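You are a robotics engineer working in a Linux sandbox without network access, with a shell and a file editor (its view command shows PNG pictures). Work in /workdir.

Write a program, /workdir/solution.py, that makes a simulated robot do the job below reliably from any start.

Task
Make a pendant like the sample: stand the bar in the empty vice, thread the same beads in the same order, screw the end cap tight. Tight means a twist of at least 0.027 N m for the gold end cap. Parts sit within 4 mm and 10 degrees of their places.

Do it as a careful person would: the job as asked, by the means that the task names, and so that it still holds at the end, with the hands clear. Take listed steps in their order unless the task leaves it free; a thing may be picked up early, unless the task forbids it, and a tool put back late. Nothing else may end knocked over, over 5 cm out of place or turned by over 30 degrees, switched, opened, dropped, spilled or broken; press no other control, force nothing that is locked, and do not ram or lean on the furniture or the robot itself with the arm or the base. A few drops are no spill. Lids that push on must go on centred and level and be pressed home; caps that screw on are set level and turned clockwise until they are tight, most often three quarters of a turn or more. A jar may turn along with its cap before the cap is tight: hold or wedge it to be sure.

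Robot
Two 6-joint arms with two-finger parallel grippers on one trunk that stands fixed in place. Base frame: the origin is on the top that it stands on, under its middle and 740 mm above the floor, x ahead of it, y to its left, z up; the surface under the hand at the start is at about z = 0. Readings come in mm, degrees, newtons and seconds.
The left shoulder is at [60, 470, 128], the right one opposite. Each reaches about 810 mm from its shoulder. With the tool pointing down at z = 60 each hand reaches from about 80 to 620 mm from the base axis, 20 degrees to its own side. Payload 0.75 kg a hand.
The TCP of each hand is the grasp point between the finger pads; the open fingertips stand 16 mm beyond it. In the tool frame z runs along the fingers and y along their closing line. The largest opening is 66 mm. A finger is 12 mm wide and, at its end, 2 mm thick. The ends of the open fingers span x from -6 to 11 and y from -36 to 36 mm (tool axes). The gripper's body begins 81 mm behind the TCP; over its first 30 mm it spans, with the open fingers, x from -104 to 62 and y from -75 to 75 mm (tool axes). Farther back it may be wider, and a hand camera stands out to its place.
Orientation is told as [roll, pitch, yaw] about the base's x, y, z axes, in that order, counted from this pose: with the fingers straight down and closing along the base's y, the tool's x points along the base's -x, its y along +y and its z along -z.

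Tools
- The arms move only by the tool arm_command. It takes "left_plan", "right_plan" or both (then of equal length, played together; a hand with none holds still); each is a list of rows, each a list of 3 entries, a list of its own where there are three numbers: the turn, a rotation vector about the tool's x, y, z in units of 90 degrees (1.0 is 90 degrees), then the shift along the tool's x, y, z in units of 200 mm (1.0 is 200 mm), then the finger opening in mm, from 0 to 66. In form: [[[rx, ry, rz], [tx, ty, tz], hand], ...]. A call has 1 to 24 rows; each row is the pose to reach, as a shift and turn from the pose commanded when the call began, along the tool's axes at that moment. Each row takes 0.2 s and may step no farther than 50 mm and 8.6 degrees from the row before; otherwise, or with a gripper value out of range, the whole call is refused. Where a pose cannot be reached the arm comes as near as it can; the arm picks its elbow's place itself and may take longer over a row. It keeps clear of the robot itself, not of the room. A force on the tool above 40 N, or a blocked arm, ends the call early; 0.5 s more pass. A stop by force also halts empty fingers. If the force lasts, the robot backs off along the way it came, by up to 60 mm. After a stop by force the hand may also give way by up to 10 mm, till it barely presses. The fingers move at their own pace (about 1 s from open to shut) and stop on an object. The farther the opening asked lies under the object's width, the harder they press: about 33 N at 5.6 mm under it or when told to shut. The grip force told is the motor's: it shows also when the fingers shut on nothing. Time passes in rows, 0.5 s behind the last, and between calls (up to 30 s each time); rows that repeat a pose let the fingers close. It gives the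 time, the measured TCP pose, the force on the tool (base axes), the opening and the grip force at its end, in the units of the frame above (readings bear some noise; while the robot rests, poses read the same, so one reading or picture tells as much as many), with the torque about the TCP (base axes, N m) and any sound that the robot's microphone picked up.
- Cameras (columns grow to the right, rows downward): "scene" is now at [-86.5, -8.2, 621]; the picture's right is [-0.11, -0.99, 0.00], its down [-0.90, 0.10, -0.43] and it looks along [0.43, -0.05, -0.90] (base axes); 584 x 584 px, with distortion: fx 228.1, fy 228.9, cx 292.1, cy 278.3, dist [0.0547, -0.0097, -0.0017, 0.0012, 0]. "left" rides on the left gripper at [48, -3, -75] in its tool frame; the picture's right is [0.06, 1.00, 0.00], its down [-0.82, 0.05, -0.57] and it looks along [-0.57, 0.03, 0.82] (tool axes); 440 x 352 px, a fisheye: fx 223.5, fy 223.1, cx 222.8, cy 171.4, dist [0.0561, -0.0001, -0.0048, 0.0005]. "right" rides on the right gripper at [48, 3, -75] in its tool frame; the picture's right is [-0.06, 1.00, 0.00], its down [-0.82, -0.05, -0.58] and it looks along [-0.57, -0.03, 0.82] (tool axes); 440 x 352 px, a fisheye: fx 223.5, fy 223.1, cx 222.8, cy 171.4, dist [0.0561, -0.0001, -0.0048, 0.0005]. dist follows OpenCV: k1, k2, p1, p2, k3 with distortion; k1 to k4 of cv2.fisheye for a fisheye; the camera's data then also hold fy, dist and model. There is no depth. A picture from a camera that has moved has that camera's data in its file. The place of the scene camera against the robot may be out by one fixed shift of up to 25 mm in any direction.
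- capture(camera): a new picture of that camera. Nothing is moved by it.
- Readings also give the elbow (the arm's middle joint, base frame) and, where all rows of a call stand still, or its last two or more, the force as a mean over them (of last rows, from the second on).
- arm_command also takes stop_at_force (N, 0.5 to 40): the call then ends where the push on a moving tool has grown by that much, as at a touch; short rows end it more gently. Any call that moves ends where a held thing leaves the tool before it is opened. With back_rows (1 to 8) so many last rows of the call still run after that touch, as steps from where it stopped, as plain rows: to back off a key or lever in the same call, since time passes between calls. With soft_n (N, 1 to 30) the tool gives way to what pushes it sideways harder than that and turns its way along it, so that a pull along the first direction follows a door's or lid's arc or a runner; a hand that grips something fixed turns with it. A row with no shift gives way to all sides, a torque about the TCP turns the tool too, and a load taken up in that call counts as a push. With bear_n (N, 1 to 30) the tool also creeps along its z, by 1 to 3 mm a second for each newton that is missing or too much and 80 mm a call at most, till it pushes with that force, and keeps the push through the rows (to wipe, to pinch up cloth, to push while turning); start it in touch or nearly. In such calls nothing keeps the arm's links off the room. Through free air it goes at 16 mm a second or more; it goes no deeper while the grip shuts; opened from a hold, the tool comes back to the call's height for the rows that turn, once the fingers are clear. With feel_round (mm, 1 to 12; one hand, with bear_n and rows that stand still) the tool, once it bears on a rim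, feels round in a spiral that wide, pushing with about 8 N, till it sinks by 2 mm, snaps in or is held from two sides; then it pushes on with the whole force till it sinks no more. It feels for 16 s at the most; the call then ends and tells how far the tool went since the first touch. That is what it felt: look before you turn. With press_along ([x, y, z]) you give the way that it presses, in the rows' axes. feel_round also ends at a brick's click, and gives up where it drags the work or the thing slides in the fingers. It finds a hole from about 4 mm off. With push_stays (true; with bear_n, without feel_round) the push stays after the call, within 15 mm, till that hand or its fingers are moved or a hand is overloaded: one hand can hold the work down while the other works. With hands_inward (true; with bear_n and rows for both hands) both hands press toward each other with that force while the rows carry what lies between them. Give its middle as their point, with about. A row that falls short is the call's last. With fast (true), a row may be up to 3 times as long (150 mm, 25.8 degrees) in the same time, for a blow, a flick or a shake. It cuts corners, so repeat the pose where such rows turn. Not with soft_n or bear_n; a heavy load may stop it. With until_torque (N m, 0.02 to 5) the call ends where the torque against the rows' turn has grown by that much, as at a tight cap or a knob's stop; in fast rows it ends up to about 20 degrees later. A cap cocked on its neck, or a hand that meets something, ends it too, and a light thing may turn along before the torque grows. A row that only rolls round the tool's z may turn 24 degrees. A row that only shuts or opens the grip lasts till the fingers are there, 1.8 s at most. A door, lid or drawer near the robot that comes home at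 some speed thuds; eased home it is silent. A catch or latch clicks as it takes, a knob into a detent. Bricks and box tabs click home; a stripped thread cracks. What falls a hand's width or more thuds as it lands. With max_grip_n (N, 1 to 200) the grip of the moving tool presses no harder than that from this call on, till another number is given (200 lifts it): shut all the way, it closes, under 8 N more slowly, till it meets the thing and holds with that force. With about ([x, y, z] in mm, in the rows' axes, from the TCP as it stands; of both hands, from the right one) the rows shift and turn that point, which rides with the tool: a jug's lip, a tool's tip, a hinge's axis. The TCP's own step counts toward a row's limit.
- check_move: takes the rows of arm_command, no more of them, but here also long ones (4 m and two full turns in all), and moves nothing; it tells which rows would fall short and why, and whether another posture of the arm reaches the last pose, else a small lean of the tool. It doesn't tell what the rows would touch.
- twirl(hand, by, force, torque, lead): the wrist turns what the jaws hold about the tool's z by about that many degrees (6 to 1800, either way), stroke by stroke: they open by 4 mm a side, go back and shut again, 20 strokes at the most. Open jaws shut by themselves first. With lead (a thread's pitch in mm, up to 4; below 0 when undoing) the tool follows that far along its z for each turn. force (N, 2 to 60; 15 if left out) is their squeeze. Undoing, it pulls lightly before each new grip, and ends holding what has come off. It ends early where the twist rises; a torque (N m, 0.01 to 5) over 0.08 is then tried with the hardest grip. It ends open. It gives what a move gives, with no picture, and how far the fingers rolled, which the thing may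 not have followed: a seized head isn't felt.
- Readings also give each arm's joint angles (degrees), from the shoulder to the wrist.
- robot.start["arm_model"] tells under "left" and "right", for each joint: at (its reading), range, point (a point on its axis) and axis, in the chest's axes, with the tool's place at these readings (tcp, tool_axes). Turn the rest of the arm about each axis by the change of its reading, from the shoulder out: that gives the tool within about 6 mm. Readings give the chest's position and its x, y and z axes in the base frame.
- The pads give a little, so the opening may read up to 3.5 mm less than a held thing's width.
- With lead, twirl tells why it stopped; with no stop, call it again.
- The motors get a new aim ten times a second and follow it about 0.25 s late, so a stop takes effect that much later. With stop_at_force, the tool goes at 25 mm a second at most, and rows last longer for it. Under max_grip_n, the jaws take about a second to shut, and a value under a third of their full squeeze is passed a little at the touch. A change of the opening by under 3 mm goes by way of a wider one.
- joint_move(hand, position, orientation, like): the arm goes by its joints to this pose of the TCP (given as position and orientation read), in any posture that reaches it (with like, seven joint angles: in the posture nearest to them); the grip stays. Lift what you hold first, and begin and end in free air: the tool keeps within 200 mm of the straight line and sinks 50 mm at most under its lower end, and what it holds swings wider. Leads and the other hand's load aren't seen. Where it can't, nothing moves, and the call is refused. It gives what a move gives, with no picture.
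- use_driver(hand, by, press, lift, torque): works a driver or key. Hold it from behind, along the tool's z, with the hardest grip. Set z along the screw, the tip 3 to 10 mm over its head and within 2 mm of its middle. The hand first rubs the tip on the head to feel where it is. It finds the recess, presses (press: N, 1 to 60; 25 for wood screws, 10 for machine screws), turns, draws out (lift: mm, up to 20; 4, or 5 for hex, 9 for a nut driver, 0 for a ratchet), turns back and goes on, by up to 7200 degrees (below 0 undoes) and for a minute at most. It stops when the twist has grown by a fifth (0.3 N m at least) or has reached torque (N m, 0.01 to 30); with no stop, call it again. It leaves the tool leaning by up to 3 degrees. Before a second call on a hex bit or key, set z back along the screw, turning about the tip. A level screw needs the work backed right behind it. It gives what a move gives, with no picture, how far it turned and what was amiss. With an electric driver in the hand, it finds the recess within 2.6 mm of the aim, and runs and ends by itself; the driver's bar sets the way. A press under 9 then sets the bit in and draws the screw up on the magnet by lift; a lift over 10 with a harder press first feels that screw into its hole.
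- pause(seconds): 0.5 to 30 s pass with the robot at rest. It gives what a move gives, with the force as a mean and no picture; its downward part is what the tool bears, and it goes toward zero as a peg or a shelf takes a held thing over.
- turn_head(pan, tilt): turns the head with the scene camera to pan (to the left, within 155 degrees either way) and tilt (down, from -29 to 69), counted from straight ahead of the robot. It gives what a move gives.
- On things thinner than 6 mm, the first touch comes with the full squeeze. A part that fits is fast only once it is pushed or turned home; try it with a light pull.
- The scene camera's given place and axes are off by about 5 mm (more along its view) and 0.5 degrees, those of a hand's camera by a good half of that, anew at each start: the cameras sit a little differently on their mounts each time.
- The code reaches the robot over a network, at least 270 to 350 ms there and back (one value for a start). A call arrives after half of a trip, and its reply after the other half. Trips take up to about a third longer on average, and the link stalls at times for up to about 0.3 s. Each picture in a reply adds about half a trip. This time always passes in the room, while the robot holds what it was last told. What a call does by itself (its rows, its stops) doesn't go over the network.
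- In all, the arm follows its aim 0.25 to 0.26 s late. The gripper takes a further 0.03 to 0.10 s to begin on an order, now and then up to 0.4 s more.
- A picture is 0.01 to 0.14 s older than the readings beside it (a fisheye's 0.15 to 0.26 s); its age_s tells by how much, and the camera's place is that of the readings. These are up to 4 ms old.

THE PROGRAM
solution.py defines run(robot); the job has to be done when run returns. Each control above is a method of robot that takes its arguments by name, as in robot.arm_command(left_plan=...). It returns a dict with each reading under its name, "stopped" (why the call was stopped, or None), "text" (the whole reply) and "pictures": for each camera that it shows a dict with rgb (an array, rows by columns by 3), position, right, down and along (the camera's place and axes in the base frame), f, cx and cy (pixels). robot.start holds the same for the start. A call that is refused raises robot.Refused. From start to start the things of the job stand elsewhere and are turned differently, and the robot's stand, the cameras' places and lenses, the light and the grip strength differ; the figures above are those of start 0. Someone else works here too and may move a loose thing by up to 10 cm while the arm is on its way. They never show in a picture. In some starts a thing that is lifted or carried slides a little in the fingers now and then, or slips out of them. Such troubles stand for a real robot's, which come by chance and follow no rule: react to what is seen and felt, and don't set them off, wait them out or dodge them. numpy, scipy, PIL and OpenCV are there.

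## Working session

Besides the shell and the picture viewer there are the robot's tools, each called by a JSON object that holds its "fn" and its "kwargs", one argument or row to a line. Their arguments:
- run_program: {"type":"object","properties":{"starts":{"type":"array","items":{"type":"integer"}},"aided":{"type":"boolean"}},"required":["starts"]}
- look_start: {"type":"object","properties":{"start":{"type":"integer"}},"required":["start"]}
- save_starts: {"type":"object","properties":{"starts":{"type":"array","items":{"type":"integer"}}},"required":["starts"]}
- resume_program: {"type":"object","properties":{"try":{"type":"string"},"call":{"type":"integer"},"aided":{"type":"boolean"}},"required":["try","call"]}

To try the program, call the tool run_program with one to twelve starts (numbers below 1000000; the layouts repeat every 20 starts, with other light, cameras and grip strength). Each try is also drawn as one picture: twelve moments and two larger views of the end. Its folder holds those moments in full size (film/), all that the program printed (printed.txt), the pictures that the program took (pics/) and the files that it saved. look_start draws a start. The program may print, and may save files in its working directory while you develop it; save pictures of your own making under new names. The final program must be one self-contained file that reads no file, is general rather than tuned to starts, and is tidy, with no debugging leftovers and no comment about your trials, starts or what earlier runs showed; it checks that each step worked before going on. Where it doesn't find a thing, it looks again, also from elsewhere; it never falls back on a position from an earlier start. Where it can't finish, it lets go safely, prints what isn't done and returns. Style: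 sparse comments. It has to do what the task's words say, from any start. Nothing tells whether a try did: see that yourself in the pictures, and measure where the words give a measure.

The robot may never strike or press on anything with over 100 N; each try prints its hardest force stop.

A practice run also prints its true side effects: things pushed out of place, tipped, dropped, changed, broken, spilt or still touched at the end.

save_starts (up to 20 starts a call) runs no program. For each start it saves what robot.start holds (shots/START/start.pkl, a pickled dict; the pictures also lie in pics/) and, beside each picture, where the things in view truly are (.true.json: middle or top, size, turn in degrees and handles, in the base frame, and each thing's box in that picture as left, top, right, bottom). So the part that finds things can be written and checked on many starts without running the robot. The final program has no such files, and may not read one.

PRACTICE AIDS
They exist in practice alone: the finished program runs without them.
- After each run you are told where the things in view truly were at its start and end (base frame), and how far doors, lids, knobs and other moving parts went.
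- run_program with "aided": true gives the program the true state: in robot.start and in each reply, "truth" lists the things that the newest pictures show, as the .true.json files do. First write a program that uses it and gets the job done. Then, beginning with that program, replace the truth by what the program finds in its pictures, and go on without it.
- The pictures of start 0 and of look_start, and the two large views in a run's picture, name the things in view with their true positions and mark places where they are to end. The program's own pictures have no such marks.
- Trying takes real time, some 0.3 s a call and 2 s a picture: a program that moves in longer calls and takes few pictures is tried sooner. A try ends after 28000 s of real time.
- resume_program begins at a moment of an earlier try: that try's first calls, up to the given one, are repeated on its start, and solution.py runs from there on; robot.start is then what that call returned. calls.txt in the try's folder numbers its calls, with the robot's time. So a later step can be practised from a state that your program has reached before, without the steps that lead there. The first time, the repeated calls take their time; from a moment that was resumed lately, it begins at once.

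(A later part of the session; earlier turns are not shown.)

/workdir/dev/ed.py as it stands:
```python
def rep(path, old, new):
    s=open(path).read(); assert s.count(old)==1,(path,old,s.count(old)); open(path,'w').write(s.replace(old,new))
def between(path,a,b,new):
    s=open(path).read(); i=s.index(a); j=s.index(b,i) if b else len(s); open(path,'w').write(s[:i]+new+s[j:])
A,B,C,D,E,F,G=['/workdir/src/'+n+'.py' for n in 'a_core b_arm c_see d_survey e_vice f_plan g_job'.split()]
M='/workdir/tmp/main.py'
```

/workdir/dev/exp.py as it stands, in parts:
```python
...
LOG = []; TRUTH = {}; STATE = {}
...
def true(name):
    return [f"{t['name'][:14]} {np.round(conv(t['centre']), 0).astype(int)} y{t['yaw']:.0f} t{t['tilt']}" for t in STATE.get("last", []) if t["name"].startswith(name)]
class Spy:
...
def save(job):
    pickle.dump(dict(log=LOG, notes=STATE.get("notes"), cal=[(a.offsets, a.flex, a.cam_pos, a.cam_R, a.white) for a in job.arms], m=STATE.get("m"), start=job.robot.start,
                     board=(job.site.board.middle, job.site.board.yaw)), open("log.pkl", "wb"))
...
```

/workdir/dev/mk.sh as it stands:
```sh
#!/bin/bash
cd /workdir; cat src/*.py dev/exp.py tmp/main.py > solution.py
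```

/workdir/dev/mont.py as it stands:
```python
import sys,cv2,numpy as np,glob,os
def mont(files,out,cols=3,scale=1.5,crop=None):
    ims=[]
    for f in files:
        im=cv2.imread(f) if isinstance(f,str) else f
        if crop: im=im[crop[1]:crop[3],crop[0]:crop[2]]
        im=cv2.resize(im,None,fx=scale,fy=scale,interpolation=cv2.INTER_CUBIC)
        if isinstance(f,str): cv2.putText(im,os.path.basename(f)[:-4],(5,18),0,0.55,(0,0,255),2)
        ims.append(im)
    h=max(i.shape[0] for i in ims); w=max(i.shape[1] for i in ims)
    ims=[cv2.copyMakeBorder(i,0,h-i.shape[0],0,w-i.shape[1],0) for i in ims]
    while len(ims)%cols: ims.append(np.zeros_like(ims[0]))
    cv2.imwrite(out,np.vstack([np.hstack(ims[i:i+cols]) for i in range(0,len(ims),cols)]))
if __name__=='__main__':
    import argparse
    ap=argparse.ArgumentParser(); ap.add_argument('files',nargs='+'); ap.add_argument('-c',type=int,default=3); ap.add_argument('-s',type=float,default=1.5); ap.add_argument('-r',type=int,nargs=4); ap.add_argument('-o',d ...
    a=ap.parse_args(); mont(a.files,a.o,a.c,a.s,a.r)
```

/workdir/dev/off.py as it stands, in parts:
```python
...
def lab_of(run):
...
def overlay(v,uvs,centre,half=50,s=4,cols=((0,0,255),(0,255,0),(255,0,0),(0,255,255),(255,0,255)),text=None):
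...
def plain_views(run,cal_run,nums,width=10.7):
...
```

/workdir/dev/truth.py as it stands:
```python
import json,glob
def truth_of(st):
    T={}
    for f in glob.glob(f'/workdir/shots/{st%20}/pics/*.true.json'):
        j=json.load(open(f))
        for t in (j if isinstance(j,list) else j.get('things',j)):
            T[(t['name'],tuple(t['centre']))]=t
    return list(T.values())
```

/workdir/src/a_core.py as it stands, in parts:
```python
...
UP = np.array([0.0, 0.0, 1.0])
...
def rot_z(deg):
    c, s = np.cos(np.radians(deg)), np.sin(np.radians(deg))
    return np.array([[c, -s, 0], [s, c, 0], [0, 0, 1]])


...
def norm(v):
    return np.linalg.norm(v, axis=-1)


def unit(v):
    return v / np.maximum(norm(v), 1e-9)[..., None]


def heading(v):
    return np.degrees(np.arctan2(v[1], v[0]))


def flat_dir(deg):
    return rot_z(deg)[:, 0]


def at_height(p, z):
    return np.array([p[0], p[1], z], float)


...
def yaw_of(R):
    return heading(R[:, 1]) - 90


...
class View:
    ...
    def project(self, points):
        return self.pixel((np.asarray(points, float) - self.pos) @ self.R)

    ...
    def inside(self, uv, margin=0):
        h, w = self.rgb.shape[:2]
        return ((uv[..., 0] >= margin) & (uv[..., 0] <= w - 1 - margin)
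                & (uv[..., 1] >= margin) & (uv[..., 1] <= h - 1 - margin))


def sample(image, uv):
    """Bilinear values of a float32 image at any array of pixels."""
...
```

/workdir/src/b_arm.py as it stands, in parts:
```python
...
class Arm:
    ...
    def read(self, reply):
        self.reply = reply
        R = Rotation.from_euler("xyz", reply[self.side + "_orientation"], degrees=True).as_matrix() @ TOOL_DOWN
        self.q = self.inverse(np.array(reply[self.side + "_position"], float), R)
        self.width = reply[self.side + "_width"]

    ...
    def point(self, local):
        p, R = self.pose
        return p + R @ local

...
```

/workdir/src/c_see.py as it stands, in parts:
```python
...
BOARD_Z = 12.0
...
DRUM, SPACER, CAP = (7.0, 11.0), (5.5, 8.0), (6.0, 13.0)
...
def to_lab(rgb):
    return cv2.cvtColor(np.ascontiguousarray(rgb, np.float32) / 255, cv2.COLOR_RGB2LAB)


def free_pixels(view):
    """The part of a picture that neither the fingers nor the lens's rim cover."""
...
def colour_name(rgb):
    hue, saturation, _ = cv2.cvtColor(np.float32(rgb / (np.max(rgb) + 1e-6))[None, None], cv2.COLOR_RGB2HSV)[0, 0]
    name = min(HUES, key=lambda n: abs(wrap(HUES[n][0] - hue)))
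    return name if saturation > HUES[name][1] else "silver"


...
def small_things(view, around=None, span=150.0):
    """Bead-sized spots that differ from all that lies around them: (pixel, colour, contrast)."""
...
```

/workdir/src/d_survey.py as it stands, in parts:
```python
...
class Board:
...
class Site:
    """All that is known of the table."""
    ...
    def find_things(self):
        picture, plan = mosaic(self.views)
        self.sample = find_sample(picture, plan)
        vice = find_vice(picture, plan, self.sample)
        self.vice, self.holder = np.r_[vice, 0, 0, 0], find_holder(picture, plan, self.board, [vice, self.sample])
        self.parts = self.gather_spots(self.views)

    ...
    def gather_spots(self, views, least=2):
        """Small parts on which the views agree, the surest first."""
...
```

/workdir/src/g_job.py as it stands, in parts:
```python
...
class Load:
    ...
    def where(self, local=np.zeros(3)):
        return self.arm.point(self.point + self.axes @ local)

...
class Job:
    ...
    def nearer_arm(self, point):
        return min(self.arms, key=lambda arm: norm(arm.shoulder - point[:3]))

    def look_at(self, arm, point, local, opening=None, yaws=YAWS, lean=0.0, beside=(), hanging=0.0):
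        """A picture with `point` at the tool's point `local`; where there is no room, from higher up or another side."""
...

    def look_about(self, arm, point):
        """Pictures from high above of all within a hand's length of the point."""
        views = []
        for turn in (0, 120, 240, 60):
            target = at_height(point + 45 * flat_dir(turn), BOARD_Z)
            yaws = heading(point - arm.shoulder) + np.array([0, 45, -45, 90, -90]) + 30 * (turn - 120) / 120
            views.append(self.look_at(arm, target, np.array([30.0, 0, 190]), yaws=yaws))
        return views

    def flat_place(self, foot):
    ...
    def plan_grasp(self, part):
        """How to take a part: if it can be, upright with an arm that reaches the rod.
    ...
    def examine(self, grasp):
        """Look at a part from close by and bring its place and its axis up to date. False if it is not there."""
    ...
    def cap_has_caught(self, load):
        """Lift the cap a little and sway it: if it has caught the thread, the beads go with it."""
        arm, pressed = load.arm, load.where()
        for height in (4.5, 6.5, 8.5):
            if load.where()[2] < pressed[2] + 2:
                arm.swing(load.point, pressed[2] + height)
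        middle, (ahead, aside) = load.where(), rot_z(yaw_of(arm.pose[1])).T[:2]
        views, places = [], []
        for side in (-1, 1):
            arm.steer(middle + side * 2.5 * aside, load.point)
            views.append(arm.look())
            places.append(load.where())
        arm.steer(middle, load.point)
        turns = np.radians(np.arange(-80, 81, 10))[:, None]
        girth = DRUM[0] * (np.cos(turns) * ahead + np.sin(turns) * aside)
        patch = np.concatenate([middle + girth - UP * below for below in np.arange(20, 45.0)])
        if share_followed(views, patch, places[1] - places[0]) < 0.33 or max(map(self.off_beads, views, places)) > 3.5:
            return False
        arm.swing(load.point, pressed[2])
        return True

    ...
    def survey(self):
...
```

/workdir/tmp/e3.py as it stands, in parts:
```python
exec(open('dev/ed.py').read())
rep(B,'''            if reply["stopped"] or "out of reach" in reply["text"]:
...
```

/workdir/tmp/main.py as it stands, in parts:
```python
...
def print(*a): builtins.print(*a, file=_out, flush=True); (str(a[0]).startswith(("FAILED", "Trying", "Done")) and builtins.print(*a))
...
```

View /workdir/tmp/m.png

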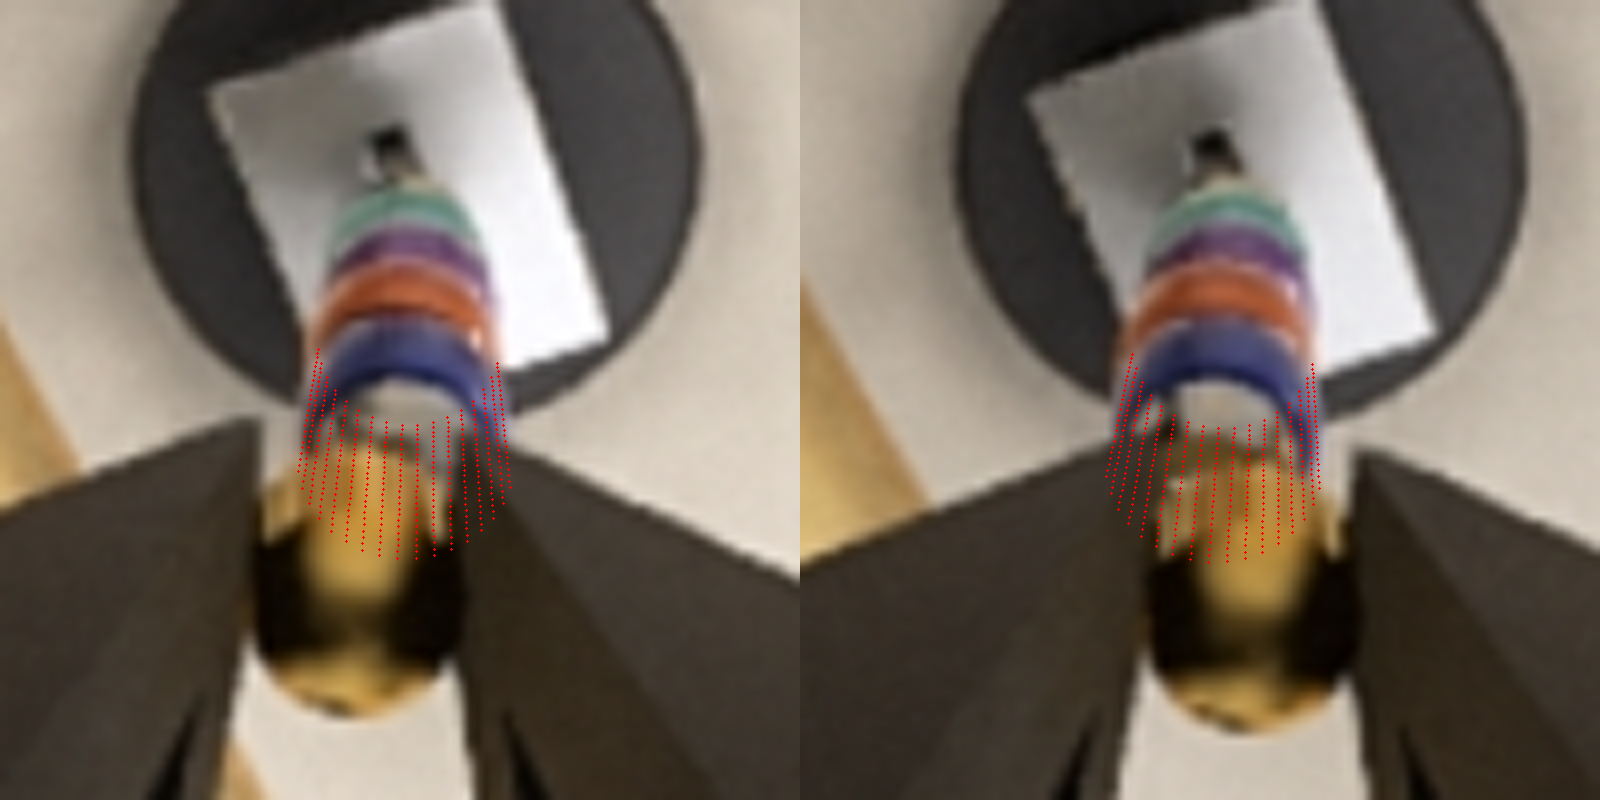

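```bash
cd /workdir; cat > tmp/cc2.py <<'EOF'
import sys; sys.path.insert(0,'/workdir/dev')
from off import *
def curve(views,places,lo,hi,sgn=-1,wide=80):
    middle=np.mean(places,0); ahead,aside=rot_z(yaw_of(views[0].tool[1])).T[:2]
    turns=np.radians(np.arange(-wide,wide+1,10))[:,None]
    girth=DRUM[0]*(sgn*np.cos(turns)*ahead+np.sin(turns)*aside)
    patch=np.concatenate([middle+girth-UP*below for below in np.arange(lo,hi)])
    shares=np.linspace(-.3,1.5,19); colours=[]; shift=places[1]-places[0]
    for view,sign in zip(views,(-.5,.5)):
        uv=view.project(patch+sign*shares[:,None,None]*shift); seen=sample(free_pixels(view),uv)>.9
        colours.append(np.where(seen[...,None],sample(to_lab(view.rgb),uv),np.nan))
    c=np.nanmean(norm(colours[0]-colours[1]),axis=1)
    return f'{shares[c.argmin()]:5.1f} ({c.min():4.1f} {c[3]:4.1f} {c[10]:4.1f})',patch
cases=[]
for f in sorted(glob.glob('/workdir/runs/03[4-9]_*/log.pkl')+glob.glob('/workdir/runs/04*/log.pkl')):
    run=f.split('/')[-2]
    D=pickle.load(open(f,'rb'))
    if not any('caught' in e[0] for e in D['log']): continue
    arms,views,conv=lab_of(run)
    for k in [k for k,v in enumerate(views) if 'caught' in v.tag][::2]:
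        n=[n for n in D['notes'] if n['what']=='load' and n['pic']<=k][-1]
        vs=views[k:k+2]
        cases.append((f'{run} {k} '+('caught' if 'screw' in views[k+2].tag else '  no  '),vs,[v.tool[0]+v.tool[1]@n['point'] for v in vs]))
arms,vs,conv=plain_views('043_start1018','044_start1018',[524,528])
cases.append(('043_start1018 000   no  ',vs,[v.tool[0]+v.tool[1]@[.6,0,10.2] for v in vs]))
ims=[]
for name,vs,places in cases:
    print(name,curve(vs,places,20,45,1)[0],curve(vs,places,20,45)[0],curve(vs,places,16,36)[0],curve(vs,places,22,42)[0])
    ims.append(overlay(vs[0],[vs[0].project(curve(vs,places,20,45)[1][::3])],vs[0].project(places[0])-[0,25],40,3,text=name[4:]))
mont(ims,'/workdir/tmp/m.png',7,1)
EOF
python tmp/cc2.py
```

```text
035_start62 104   no    -0.1 (12.8 14.2 22.6)   0.0 ( 8.2  8.2 23.1)   0.0 ( 9.3  9.3 20.2)   0.0 ( 8.0  8.0 22.9)
035_start62 109 caught   1.1 ( 6.2 18.0  9.8)   0.8 ( 7.0 17.4  7.1)   0.9 ( 6.6 18.1  7.4)   0.8 ( 7.0 17.1  7.2)
035_start71 101 caught   1.0 ( 8.6 21.0 11.8)   0.8 ( 7.7 21.9  8.2)   0.8 ( 7.7 22.1  8.4)   0.8 ( 8.0 21.9  8.3)
035_start74 146   no    -0.1 (12.6 14.5 18.6)   0.0 ( 5.3  5.3 24.3)   0.0 ( 5.5  5.5 23.5)   0.0 ( 5.3  5.3 23.6)
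035_start74 151 caught   0.9 ( 7.3 22.7 11.7)   0.7 ( 8.0 27.2  8.0)   0.8 ( 7.3 26.4  8.4)   0.7 ( 8.1 26.7  8.1)
038_start72 111 caught   1.1 ( 4.9 16.6  8.7)   0.8 ( 5.2 15.2  5.4)   0.8 ( 4.6 15.5  5.3)   0.8 ( 5.3 14.8  5.5)
038_start75 104   no     0.0 (11.0 11.0 17.4)   0.1 ( 5.9  6.4 25.3)   0.1 ( 5.4  6.7 24.6)   0.1 ( 5.8  6.2 25.5)
038_start75 109 caught   0.9 ( 7.2 24.5 11.0)   0.7 ( 8.1 25.3  8.1)   0.8 ( 6.7 28.1  6.9)   0.7 ( 7.9 25.2  7.9)
038_start77 149 caught   1.0 ( 7.1 20.2  9.2)   0.7 ( 5.7 24.8  5.7)   0.7 ( 5.1 22.4  5.1)   0.7 ( 5.6 24.5  5.6)
038_start78 118 caught   0.9 ( 7.2 26.4 12.3)   0.7 ( 8.5 27.8  8.5)   0.8 ( 6.9 26.8  8.8)   0.7 ( 8.4 27.7  8.4)
038_start94 120 caught   0.9 ( 8.2 19.8 11.3)   0.8 ( 7.6 22.4  8.6)   0.8 ( 6.7 24.0  9.1)   0.8 ( 7.4 22.8  8.8)
038_start96 112 caught   0.9 ( 9.5 20.3 13.4)   0.7 ( 7.7 25.4  7.7)   0.8 ( 7.0 24.9  7.9)   0.7 ( 7.8 25.9  7.8)
039_start79 127 caught   1.1 ( 7.9 23.4 13.9)   0.9 ( 7.7 25.9  9.8)   0.9 ( 6.7 25.5 10.4)   0.9 ( 7.7 25.9 10.5)
039_start82 134 caught   1.1 ( 7.5 21.4 12.8)   0.7 ( 7.0 21.6  7.0)   0.8 ( 5.6 21.0  6.3)   0.8 ( 7.0 21.6  7.0)
039_start84 121 caught   1.0 (10.5 22.0 13.6)   0.7 (12.0 24.6 12.0)   0.8 (12.3 23.7 12.3)   0.7 (12.8 25.4 12.8)
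039_start97 141   no    -0.1 (14.1 15.6 20.0)   0.0 ( 7.8  7.8 23.2)   0.0 ( 7.6  7.6 22.8)   0.0 ( 7.5  7.5 23.4)
039_start97 146   no    -0.1 (12.1 12.4 16.9)   0.1 ( 6.9  7.0 19.2)   0.1 ( 8.5  9.6 19.7)   0.1 ( 6.4  6.7 18.6)
039_start97 151 caught   1.0 ( 6.6 19.6  9.3)   0.7 ( 5.9 27.9  5.9)   0.8 ( 5.7 24.8  6.3)   0.7 ( 6.0 27.9  6.0)
040_start116 111 caught   1.0 ( 7.4 23.6 12.5)   0.7 ( 7.6 38.5  7.6)   0.8 ( 6.4 37.0  7.5)   0.7 ( 7.4 39.2  7.4)
040_start136 126 caught   1.1 (13.0 16.7 15.9)  -0.1 (21.0 21.1 28.2)   0.1 (21.7 22.2 28.7)   0.1 (21.2 21.4 27.9)
040_start136 161   no    -0.1 (11.1 11.2 19.2)   0.1 ( 7.9  8.9 30.2)   0.1 ( 7.5  8.2 29.4)   0.1 ( 7.8  8.9 31.4)
040_start136 166   no    -0.1 (11.9 12.7 17.6)   0.0 ( 6.6  6.6 23.7)   0.0 ( 8.7  8.7 19.5)   0.0 ( 6.1  6.1 22.3)
040_start136 171 caught   1.0 ( 6.3 19.3  9.7)   0.7 ( 6.4 26.9  6.4)   0.8 ( 5.5 25.7  6.5)   0.7 ( 6.5 27.5  6.5)
040_start156 147   no    -0.1 (11.8 13.8 22.0)   0.0 ( 7.8  7.8 28.8)   0.0 ( 7.3  7.3 24.6)   0.0 ( 7.6  7.6 29.5)
040_start156 152 caught   0.9 ( 8.3 22.3 11.6)   0.7 ( 9.2 31.4  9.2)   0.8 ( 6.8 29.2  7.3)   0.7 ( 8.5 31.8  8.5)
040_start98 110 caught   1.0 ( 6.3 21.2  9.9)   0.7 ( 6.5 25.6  6.5)   0.8 ( 5.7 22.5  6.7)   0.7 ( 6.7 25.9  6.7)
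044_start1018 107 caught   1.0 ( 9.1 22.9 15.1)   0.7 ( 9.0 27.3  9.0)   0.7 ( 9.3 25.7  9.3)   0.7 ( 9.4 27.8  9.4)
043_start1018 000   no     1.1 (13.6 15.0 16.5)   0.0 ( 5.8  5.8 26.2)   0.0 ( 6.3  6.3 23.4)   0.0 ( 5.7  5.7 25.9)
```

View /workdir/tmp/m.png

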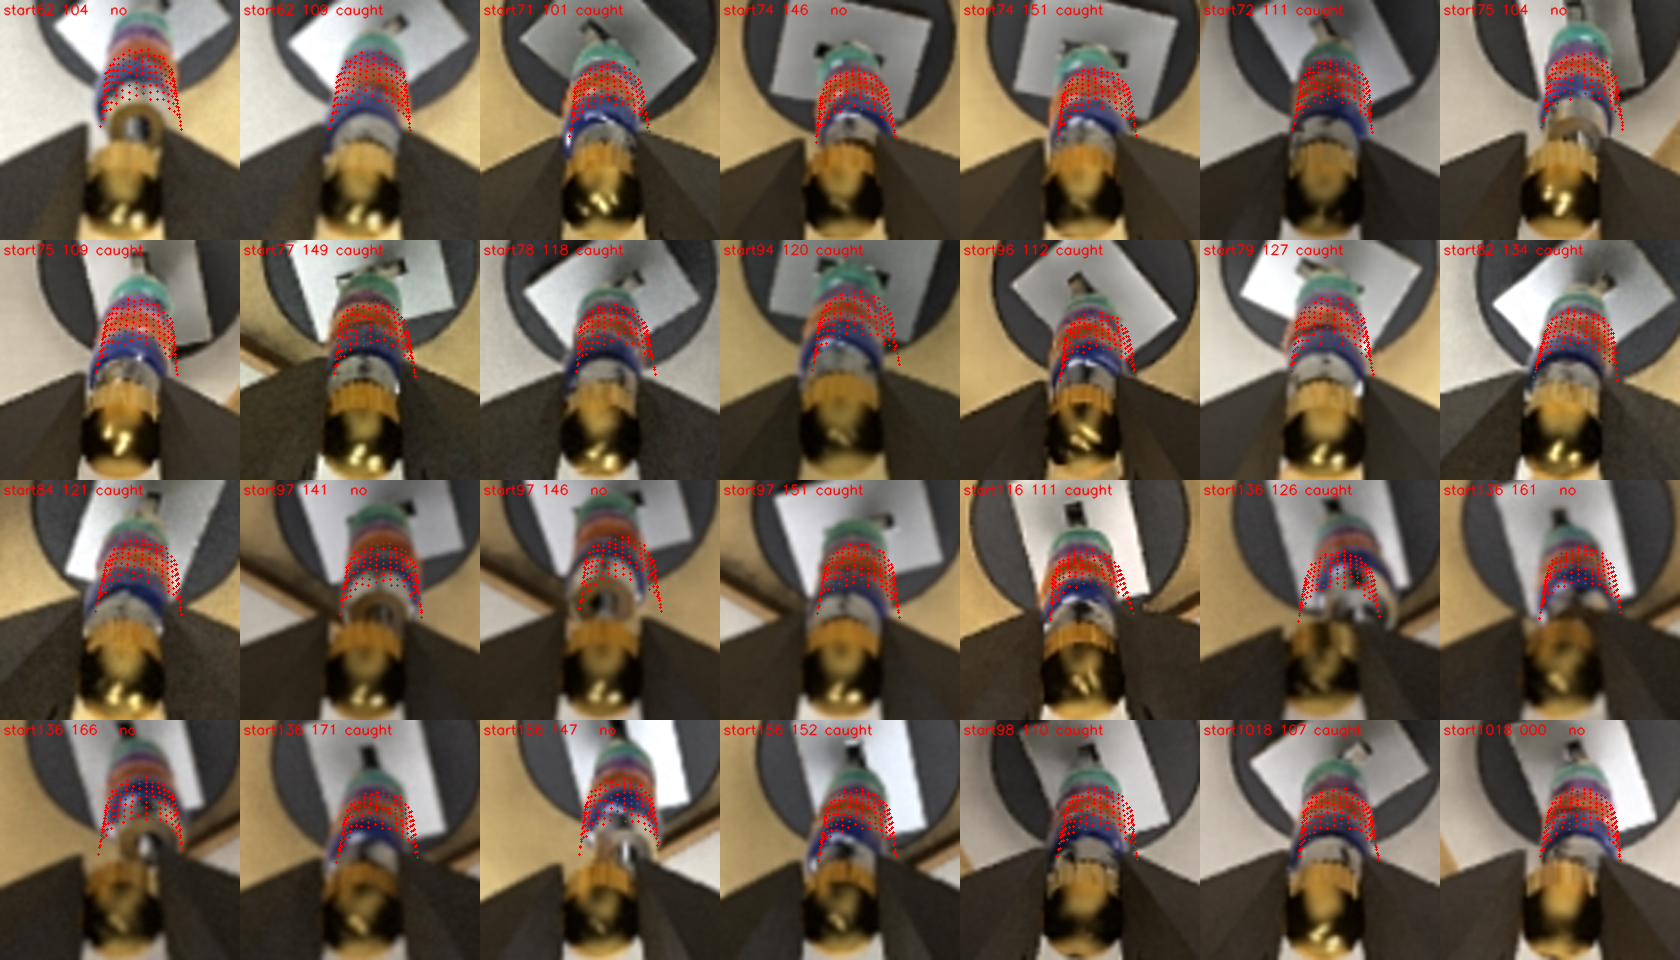

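```bash
cd /workdir; python - <<'EOF'
exec(open('dev/ed.py').read())
rep(G,"girth = DRUM[0] * (np.cos(turns) * ahead + np.sin(turns) * aside)","girth = DRUM[0] * (np.sin(turns) * aside - np.cos(turns) * ahead)")
rep(G,"places[1] - places[0]) < 0.33 or","places[1] - places[0]) < 0.45 or")
EOF
head -3 runs/044_start1017/out.txt | cut -c1-400; grep -h "^parts" runs/0[34]*/out.txt | python -c "
import sys,re
for l in sys.stdin:
    P=eval(l[6:l.index(' vice')]); print([s for k,s in P if k=='gold'],[s for k,s in P if k=='silver'],min([s for k,s in P if k not in('gold','silver')]),len(P),end=' | ')
"
cat > tmp/g17.py <<'EOF'
import sys; sys.path.insert(0,'/workdir/dev')
from off import *
arms,views,conv=lab_of('044_start1017'); c=conv([143,-178,18]); ims=[]
for k,v in enumerate(views):
    if v.tag=='survey' or 'all_over' in v.tag:
        uv=v.project(c)
        if v.inside(uv,0) and sample(free_pixels(v),uv)>.5:
            sp=[(round(s,1),colour_name(rgb/v.arm.white)) for u,rgb,s in small_things(v) if norm(u-uv)<8]
            ims.append(overlay(v,[],uv,25,6,text=f'{k} {v.arm.side[0]} {sp} sl{np.degrees(np.arccos(unit(v.pos-c)[2])):.0f}'))
mont(ims,'/workdir/tmp/m.png',5,1)
EOF
python tmp/g17.py
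```

```text
parts [('purple', 249), ('green', 174), ('blue', 174), ('orange', 172), ('silver', 171), ('pink', 152), ('teal', 149), ('silver', 127)] vice [230.38 195.88  23.67  50.57  -0.    -0.  ]
sample 2.43 [1.8 2.  0. ]
sample 1.84 [1.9 1.8 0. ]
[135] [247, 197] 124 9 | [199] [166, 157] 145 9 | [194] [222, 74] 99 9 | [75] [212, 147] 106 9 | [129] [182, 182] 124 9 | [199] [194, 134] 119 9 | [156] [209, 99] 124 9 | [77] [172, 158] 159 9 | [197] [114, 90] 122 9 | [195] [174, 169] 147 9 | [193] [209, 70] 99 9 | [132] [220, 189] 124 9 | [155] [199, 124] 124 9 | [213] [170, 145] 174 9 | [94] [191, 99] 99 9 | [141, 52] [193, 160] 99 10 | [164] [106, 99] 124 9 | [199] [133, 122] 74 9 | [93] [188, 99] 99 9 | [150] [196, 169] 99 9 | [99] [123, 99] 124 9 | [173] [226, 99] 124 9 | [51] [174, 163] 149 9 | [79] [176, 78] 174 9 | [76] [193, 99] 99 9 | [139] [171, 154] 99 9 | [154] [194, 174] 74 9 | [97] [197, 194] 124 9 | [220] [127, 102] 124 9 | [95] [99, 59] 149 9 | [60] [174, 152] 149 9 | [85] [196, 84] 149 9 | [158] [191, 174] 74 9 | [131] [195, 169] 74 9 | [171] [191, 173] 99 9 | [91] [199, 85] 149 9 | [] [171, 127] 149 8 | [71] [199, 87] 174 9 | 
```

View /workdir/tmp/m.png

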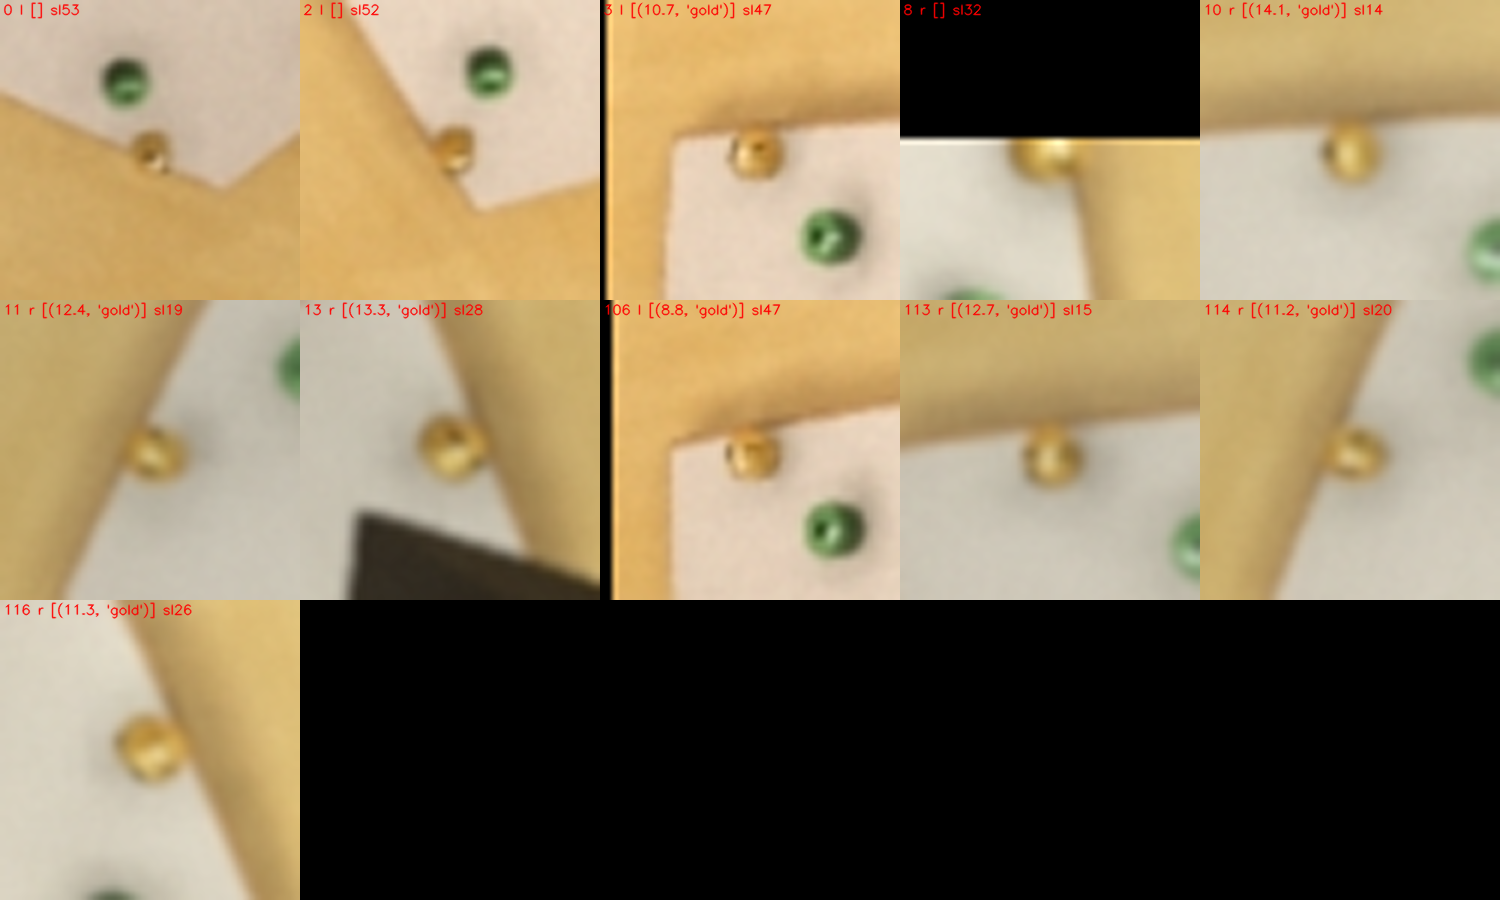

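```bash
cd /workdir; cat > tmp/g17b.py <<'EOF'
import sys; sys.path.insert(0,'/workdir/dev')
from off import *
for f in sorted(glob.glob('/workdir/runs/03[4-9]_*/log.pkl')+glob.glob('/workdir/runs/04*/log.pkl')):
    run=f.split('/')[-2]; D=pickle.load(open(f,'rb'))
    if D['log'][0][0]!='survey': continue
    arms,views,conv=lab_of(run); views=[v for v in views if v.tag=='survey']
    s=Site(list(arms.values())); s.views=views; s.board=Board(*D['board'])
    for v in views: v.spots=small_things(v)
    s.find_things(); parts=s.gather_spots(views,least=1)
    T={(t['name'],tuple(np.round(np.array(t['centre'])/20))):t for v in views for t in v.truth if t['name'].endswith(('bead','cap'))}
    C=np.array([conv(t['centre']) for t in T.values()]); N=[t['name'].split()[0] for t in T.values()]
    out=[];fl=[]
    for p in parts:
        d=norm((C-p.middle)[:,:2]); k=d.argmin()
        if d[k]<8:
            if p.strength<80 or N[k]!=p.kind: out.append(f'{N[k]}>{p.kind}:{p.strength:.0f}/{len(p.seen)}')
        elif p.strength>6: fl.append(f'{p.kind[:2]}:{p.strength:.0f}/{len(p.seen)}')
    print(run,*out,'|| false',*fl[:9],len(fl),flush=True)
EOF
timeout 570 python tmp/g17b.py
```

```text
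035_start62 || false si:9/2 go:9/3 si:9/2 si:8/1 si:7/1 si:7/1 si:7/2 go:7/2 si:6/3 9
035_start71 orange>orange:75/3 || false go:33/5 si:24/2 go:21/3 si:20/3 si:16/2 si:16/3 go:12/3 si:12/1 si:9/2 19
035_start74 || false go:19/4 si:13/1 go:11/3 si:11/2 si:8/1 si:7/1 si:7/1 si:7/1 si:7/1 12
035_start76 || false si:27/3 go:23/5 si:15/2 go:15/4 go:13/3 si:13/3 si:12/2 go:11/3 si:10/1 15Traceback (most recent call last):
  File "/workdir/tmp/g17b.py", line 5, in <module>
    if D['log'][0][0]!='survey': continue
       ~~~~~~~~^^^
IndexError: list index out of range
```

```bash
cd /workdir; sed -i "s/if D\['log'\]\[0\]\[0\]!='survey'/if not D['log'] or D['log'][0][0]!='survey'/" tmp/g17b.py; timeout 570 python tmp/g17b.py
```

```text
035_start62 || false si:9/2 go:9/3 si:9/2 si:8/1 si:7/1 si:7/1 si:7/2 go:7/2 si:6/3 9
035_start71 orange>orange:75/3 || false go:33/5 si:24/2 go:21/3 si:20/3 si:16/2 si:16/3 go:12/3 si:12/1 si:9/2 19
035_start74 || false go:19/4 si:13/1 go:11/3 si:11/2 si:8/1 si:7/1 si:7/1 si:7/1 si:7/1 12
035_start76 || false si:27/3 go:23/5 si:15/2 go:15/4 go:13/3 si:13/3 si:12/2 go:11/3 si:10/1 15
038_start72 || false si:19/4 si:14/1 si:9/2 si:7/3 si:7/2 si:7/2 si:7/1 go:6/1 8
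038_start75 || false go:11/3 go:9/3 si:9/1 si:8/1 si:8/1 go:7/2 go:6/2 go:6/3 8
038_start77 gold>gold:51/2 || false si:23/2 si:16/2 si:14/1 go:11/3 go:10/2 go:10/1 si:10/1 go:9/3 si:7/1 13
038_start78 silver>silver:78/4 || false 0
038_start94 gold>gold:76/4 || false si:24/5 go:14/2 go:13/3 si:9/1 si:8/1 go:7/2 6
038_start96 blue>blue:75/3 || false si:24/1 si:16/1 si:13/2 go:13/4 si:12/1 go:10/4 si:10/1 si:9/1 si:8/1 13
039_start116 blue>blue:75/3 || false go:28/5 go:23/4 go:15/3 si:12/2 si:12/1 go:12/2 go:12/1 si:11/3 si:11/1 20
039_start79 || false si:26/2 si:23/2 go:17/3 si:13/2 si:10/1 go:8/2 si:8/1 go:7/2 si:7/1 10
039_start82 || false si:17/3 si:16/5 go:12/2 si:12/1 si:11/1 si:11/2 si:11/1 si:11/1 si:10/2 17
039_start84 silver>silver:62/3 || false go:28/4 si:25/1 si:19/3 si:12/1 go:11/1 si:10/1 si:9/1 si:9/1 si:8/1 12
039_start97 gold>gold:42/3 || false si:14/1 go:11/2 go:11/3 si:9/1 si:9/2 si:8/1 si:7/1 si:7/1 go:7/1 12
039_start98 || false go:14/3 go:11/3 go:10/3 or:7/1 si:7/1 si:7/1 6
040_start116 blue>blue:75/3 || false go:28/5 go:23/6 si:20/2 si:18/1 go:17/3 si:14/3 si:11/1 go:11/3 si:10/2 18
040_start136 || false go:21/4 go:14/3 si:10/1 si:8/2 si:8/1 si:8/1 6
040_start156 || false go:28/6 si:20/2 go:17/4 si:15/1 si:15/3 si:15/1 si:13/2 go:10/3 si:9/3 14
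040_start98 || false go:15/5 si:14/2 go:11/3 go:9/3 si:7/1 or:7/1 6
044_start1017 gold>gold:38/4 || false go:13/3 si:12/1 or:7/2 si:7/2 go:7/1 si:6/2 si:6/1 7
044_start1018 gold>gold:70/4 || false go:12/3 go:9/3 go:9/2 3
```

```bash
cd /workdir; for k in gold silver; do echo $k; grep -h "^examine.* $k " runs/03[4-9]*/out.txt runs/04*/out.txt | sed -E 's/.*\) [a-z]+ ([A-Za-z_.]+) \[[^]]*\] ([-a-z0-9]+) ([-0-9.]+).*/\1:\3/' | sed 's/True/T/;s/False/F/' | sort -t: -k2 -n | tr '\n' ' '; echo; done; sed -i 's/elif p.strength>6: fl.append(f.*/elif p.strength>13: q=(p.middle-s.board.middle)@rot_z(s.board.yaw); fl.append(f"{p.kind[:2]}:{p.strength:.0f}/{len(p.seen)} b{q[:2].round().astype(int)} v{norm((p.middle-s.vice[:3])[:2]):.0f} s{norm((p.middle-s.sample)[:2]):.0f} h{norm((p.middle-s.holder[:3])[:2]):.0f};")/' tmp/g17b.py; sed -i "s/03\[4-9\]_/03[59]_/" tmp/g17b.py; timeout 570 python tmp/g17b.py
```

```text
gold
T:0.87 T:1.09 T:1.38 T:1.47 T:1.48 T:1.53 T:1.53 T:1.53 T:1.55 T:1.56 T:1.6 T:1.62 T:1.64 T:1.65 T:1.69 T:1.7 T:1.72 T:1.76 T:1.78 T:1.79 T:1.79 T:1.84 T:1.85 T:1.85 T:1.86 T:1.87 T:1.9 T:1.93 T:1.95 T:2.0 T:2.07 T:2.1 T:2.1 T:2.11 T:2.12 T:2.16 T:2.16 T:2.23 T:2.23 T:2.24 T:2.29 T:2.31 T:2.39 T:2.39 
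silver
F:0.0 F:0.41 T:1.02 T:1.03 T:1.25 T:1.29 T:1.32 T:1.33 T:1.37 T:1.37 T:1.38 T:1.42 T:1.44 T:1.45 T:1.55 T:1.58 T:1.59 T:1.6 T:1.63 T:1.65 T:1.66 T:1.68 T:1.68 T:1.69 T:1.72 T:1.73 T:1.78 T:1.79 T:1.81 F:1.84 F:1.89 T:1.9 T:1.97 T:1.99 T:2.02 T:2.02 T:2.02 T:2.03 T:2.08 T:2.1 T:2.1 T:2.12 T:2.16 T:2.18 T:2.18 T:2.19 T:2.2 T:2.21 T:2.23 T:2.23 T:2.28 T:2.37 T:2.39 T:2.4 T:2.44 T:2.57 T:2.6 T:2.64 T:2.65 T:2.8 T:2.87 T:2.88 T:2.96 T:3.31 T:3.58 
035_start62 || false si:9/2 go:9/3 si:9/2 si:8/1 si:7/1 si:7/1 si:7/2 go:7/2 si:6/3 9
035_start71 orange>orange:75/3 || false go:33/5 si:24/2 go:21/3 si:20/3 si:16/2 si:16/3 go:12/3 si:12/1 si:9/2 19
035_start74 || false go:19/4 si:13/1 go:11/3 si:11/2 si:8/1 si:7/1 si:7/1 si:7/1 si:7/1 12
035_start76 || false si:27/3 go:23/5 si:15/2 go:15/4 go:13/3 si:13/3 si:12/2 go:11/3 si:10/1 15
039_start116 blue>blue:75/3 || false go:28/5 go:23/4 go:15/3 si:12/2 si:12/1 go:12/2 go:12/1 si:11/3 si:11/1 20
039_start79 || false si:26/2 si:23/2 go:17/3 si:13/2 si:10/1 go:8/2 si:8/1 go:7/2 si:7/1 10
039_start82 || false si:17/3 si:16/5 go:12/2 si:12/1 si:11/1 si:11/2 si:11/1 si:11/1 si:10/2 17
039_start84 silver>silver:62/3 || false go:28/4 si:25/1 si:19/3 si:12/1 go:11/1 si:10/1 si:9/1 si:9/1 si:8/1 12
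039_start97 gold>gold:42/3 || false si:14/1 go:11/2 go:11/3 si:9/1 si:9/2 si:8/1 si:7/1 si:7/1 go:7/1 12
039_start98 || false go:14/3 go:11/3 go:10/3 or:7/1 si:7/1 si:7/1 6
040_start116 blue>blue:75/3 || false go:28/5 go:23/6 si:20/2 si:18/1 go:17/3 si:14/3 si:11/1 go:11/3 si:10/2 18
040_start136 || false go:21/4 go:14/3 si:10/1 si:8/2 si:8/1 si:8/1 6
040_start156 || false go:28/6 si:20/2 go:17/4 si:15/1 si:15/3 si:15/1 si:13/2 go:10/3 si:9/3 14
040_start98 || false go:15/5 si:14/2 go:11/3 go:9/3 si:7/1 or:7/1 6
044_start1017 gold>gold:38/4 || false go:13/3 si:12/1 or:7/2 si:7/2 go:7/1 si:6/2 si:6/1 7
044_start1018 gold>gold:70/4 || false go:12/3 go:9/3 go:9/2 3sed: -e expression #1, char 146: unknown option to 's'
```

```bash
cd /workdir; python - <<'EOF'
exec(open('dev/ed.py').read())
rep(G,'''    def look_about(self, arm, point):
        """Pictures from high above of all within a hand's length of the point."""
        views = []
        for turn in (0, 120, 240, 60):
            target = at_height(point + 45 * flat_dir(turn), BOARD_Z)
            yaws = heading(point - arm.shoulder) + np.array([0, 45, -45, 90, -90]) + 30 * (turn - 120) / 120
            views.append(self.look_at(arm, target, np.array([30.0, 0, 190]), yaws=yaws))
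        return views
''','''    def look_about(self, arm, point, height=190.0):
        """Pictures from above of all that lies about the point."""
        views = []
        for turn in (0, 120, 240, 60):
            target = at_height(point + 0.24 * height * flat_dir(turn), BOARD_Z)
            yaws = heading(point - arm.shoulder) + np.array([0, 45, -45, 90, -90]) + 30 * (turn - 120) / 120
            views.append(self.look_at(arm, target, np.array([30.0, 0, height]), yaws=yaws))
        return views
''')
EOF
cp tmp/main_hooks.py tmp/main.py; cat >> tmp/main.py <<'EOF'
def run(robot):
    job = Job(Spy(robot)); site = job.site
    try:
        job.survey(); job.stations = {}
        hints = site.gather_spots(site.views)
        hints = [h for h in hints if h.kind == "gold"][:4] + [h for h in hints if h.kind == "silver"][1:4]
        for h in hints:
            try:
                views = job.look_about(job.nearer_arm(h.middle), h.middle, 80)
                for v in views: v.spots = small_things(v)
                got = [(p.kind, int(p.strength), len(p.seen), int(norm(p.middle - h.middle))) for p in site.gather_spots(views) if norm((p.middle - h.middle)[:2]) < 40]
                print("HINT", len(LOG), h.kind, int(h.strength), ((h.middle - site.board.middle) @ rot_z(site.board.yaw)).round(), got, [t for t in true(h.kind)], h.middle.round())
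                job.examine(job.plan_grasp(h))
            except Trouble as e: print("trouble", e)
    finally: save(job)
EOF
sh dev/mk.sh; python -c "import solution"
```

```text
(no output)
```

{"fn": "run_program", "kwargs": {
  "starts": [1017,71,116,97],
  "aided": true
}}

```text
start 1017: the program ran to its end; ended at 265 s after 108 calls; force stops 0; side effects: none; picture: runs/045_start1017/film.png
truly, at the start (base frame, mm): bead vice middle [236.0, 197.0, 12.0], turned -129.0 degrees; pendant bar middle [249.0, 44.0, 57.0], turned -179.0 degrees; silver spacer bead middle [349.0, -144.0, 4.0], turned 89.0 degrees; teal drum bead middle [344.0, -85.0, 6.0], turned -114.0 degrees; purple drum bead middle [154.0, 26.0, 18.0], turned 42.0 degrees; orange drum bead middle [393.0, 56.0, 6.0], turned 92.0 degrees; blue drum bead middle [473.0, 56.0, 6.0], turned -127.0 degrees; silver spacer bead middle [224.0, 109.0, 16.0], turned -92.0 degrees; gold end cap middle [143.0, -178.0, 18.0], turned -51.0 degrees; pink drum bead middle [213.0, -190.0, 18.0], turned 91.0 degrees; sample pendant middle [169.0, 104.0, 64.0], turned 91.0 degrees; beading board middle [210.0, -30.0, 13.0], turned 91.0 degrees; green drum bead middle [164.0, -147.0, 18.0], turned 91.0 degrees
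truly, at the end (base frame, mm): bead vice middle [236.0, 197.0, 12.0], turned -129.0 degrees; pendant bar middle [249.0, 44.0, 57.0], turned -179.0 degrees; silver spacer bead middle [349.0, -144.0, 4.0], turned 89.0 degrees; teal drum bead middle [344.0, -85.0, 6.0], turned -114.0 degrees; purple drum bead middle [154.0, 26.0, 18.0], turned 42.0 degrees; orange drum bead middle [393.0, 56.0, 6.0], turned 92.0 degrees; blue drum bead middle [473.0, 56.0, 6.0], turned -127.0 degrees; silver spacer bead middle [224.0, 109.0, 16.0], turned -92.0 degrees; gold end cap middle [143.0, -178.0, 18.0], turned -51.0 degrees; sample pendant middle [169.0, 104.0, 64.0], turned 91.0 degrees; beading board middle [210.0, -30.0, 13.0], turned 91.0 degrees; green drum bead middle [164.0, -147.0, 18.0], turned 91.0 degrees; pink drum bead middle [213.0, -190.0, 18.0], turned 91.0 degrees

start 71: the program ran to its end; ended at 356 s after 144 calls; force stops 0; side effects: none; picture: runs/045_start71/film.png
truly, at the start (base frame, mm): bead vice middle [290.0, -22.0, 18.0], turned -77.0 degrees; pendant bar middle [220.0, -10.0, 57.0], turned 179.0 degrees; silver spacer bead middle [334.0, 96.0, 4.0], turned 37.0 degrees; teal drum bead middle [180.0, -13.0, 18.0], turned -130.0 degrees; purple drum bead middle [313.0, -84.0, 6.0], turned -62.0 degrees; orange drum bead middle [40.0, -296.0, 6.0], turned 61.0 degrees; blue drum bead middle [231.0, -102.0, 18.0], turned 8.0 degrees; silver spacer bead middle [302.0, -234.0, 4.0], turned 97.0 degrees; gold end cap middle [146.0, -86.0, 18.0], turned -80.0 degrees; pink drum bead middle [178.0, -243.0, 18.0], turned 89.0 degrees; beading board middle [180.0, -83.0, 13.0], turned 89.0 degrees; sample pendant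 middle [142.0, 52.0, 64.0], turned 89.0 degrees; green drum bead middle [130.0, -199.0, 18.0], turned 89.0 degrees
truly, at the end (base frame, mm): bead vice middle [347.0, -27.0, 12.0], turned -74.0 degrees; pendant bar middle [220.0, -10.0, 57.0], turned 179.0 degrees; silver spacer bead middle [334.0, 96.0, 4.0], turned 37.0 degrees; teal drum bead middle [180.0, -13.0, 18.0], turned -130.0 degrees; purple drum bead middle [313.0, -84.0, 6.0], turned -62.0 degrees; orange drum bead middle [40.0, -296.0, 6.0], turned 61.0 degrees; blue drum bead middle [231.0, -102.0, 18.0], turned 8.0 degrees; silver spacer bead middle [302.0, -234.0, 4.0], turned 97.0 degrees; gold end cap middle [146.0, -86.0, 18.0], turned -80.0 degrees; sample pendant middle [142.0, 52.0, 64.0], turned 89.0 degrees; beading board middle [180.0, -83.0, 13.0], turned 89.0 degrees; green drum bead middle [130.0, -199.0, 18.0], turned 89.0 degrees; pink drum bead middle [178.0, -243.0, 18.0], turned 89.0 degrees

start 116: the program ran to its end; ended at 319 s after 134 calls; force stops 0; side effects: none; picture: runs/045_start116/film.png
truly, at the start (base frame, mm): bead vice middle [97.0, -336.0, 18.0], turned -109.0 degrees; pendant bar middle [198.0, -43.0, 57.0], turned -180.0 degrees; silver spacer bead middle [361.0, -97.0, 4.0], turned -64.0 degrees; teal drum bead middle [324.0, -209.0, 6.0], turned -154.0 degrees; purple drum bead middle [381.0, -244.0, 6.0], turned 133.0 degrees; orange drum bead middle [303.0, -142.0, 6.0], turned 144.0 degrees; blue drum bead middle [13.0, -150.0, 6.0], turned -106.0 degrees; silver spacer bead middle [286.0, 117.0, 4.0], turned -63.0 degrees; gold end cap middle [223.0, 158.0, 6.0], turned -9.0 degrees; pink drum bead middle [159.0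, -276.0, 18.0], turned 90.0 degrees; green drum bead middle [111.0, -232.0, 18.0], turned 90.0 degrees
truly, at the end (base frame, mm): bead vice middle [97.0, -336.0, 18.0], turned -109.0 degrees; pendant bar middle [198.0, -43.0, 57.0], turned -180.0 degrees; teal drum bead middle [324.0, -209.0, 6.0], turned -154.0 degrees; purple drum bead middle [381.0, -244.0, 6.0], turned 133.0 degrees; orange drum bead middle [303.0, -142.0, 6.0], turned 144.0 degrees; blue drum bead middle [13.0, -150.0, 6.0], turned -106.0 degrees; silver spacer bead middle [286.0, 117.0, 4.0], turned -63.0 degrees; gold end cap middle [223.0, 158.0, 6.0], turned -9.0 degrees; pink drum bead middle [159.0, -276.0, 18.0], turned 90.0 degrees; green drum bead middle [111.0, -232.0, 18.0], turned 90.0 degrees; beading board middle [158.0, -116.0, 13.0], turned 90.0 degrees; sample pendant middle [118.0, 19.0, 64.0], turned 90.0 degrees

start 97: the program ran to its end; ended at 241 s after 91 calls; force stops 0; side effects: none; picture: runs/045_start97/film.png
truly, at the start (base frame, mm): bead vice middle [236.0, 197.0, 12.0], turned -129.0 degrees; pendant bar middle [249.0, 44.0, 57.0], turned -179.0 degrees; silver spacer bead middle [349.0, -144.0, 4.0], turned 89.0 degrees; teal drum bead middle [344.0, -85.0, 6.0], turned -114.0 degrees; purple drum bead middle [154.0, 26.0, 18.0], turned 42.0 degrees; orange drum bead middle [393.0, 56.0, 6.0], turned 92.0 degrees; silver spacer bead middle [224.0, 109.0, 16.0], turned -92.0 degrees; gold end cap middle [143.0, -178.0, 18.0], turned -51.0 degrees; pink drum bead middle [213.0, -190.0, 18.0], turned 91.0 degrees; beading board middle [210.0, -30.0, 13.0], turned 91.0 degrees; green drum bead middle [164.0, -147.0, 18.0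], turned 91.0 degrees; sample pendant middle [169.0, 104.0, 64.0], turned 91.0 degrees
truly, at the end (base frame, mm): bead vice middle [236.0, 197.0, 12.0], turned -129.0 degrees; pendant bar middle [249.0, 44.0, 57.0], turned -179.0 degrees; teal drum bead middle [344.0, -85.0, 6.0], turned -114.0 degrees; purple drum bead middle [154.0, 26.0, 18.0], turned 42.0 degrees; orange drum bead middle [393.0, 56.0, 6.0], turned 92.0 degrees; blue drum bead middle [473.0, 56.0, 6.0], turned -127.0 degrees; silver spacer bead middle [224.0, 109.0, 16.0], turned -92.0 degrees; gold end cap middle [143.0, -178.0, 18.0], turned -51.0 degrees; sample pendant middle [169.0, 104.0, 64.0], turned 91.0 degrees; beading board middle [210.0, -30.0, 13.0], turned 91.0 degrees; green drum bead middle [164.0, -147.0, 18.0], turned 91.0 degrees; pink drum bead middle [213.0, -190.0, 18.0], turned 91.0 degrees
```

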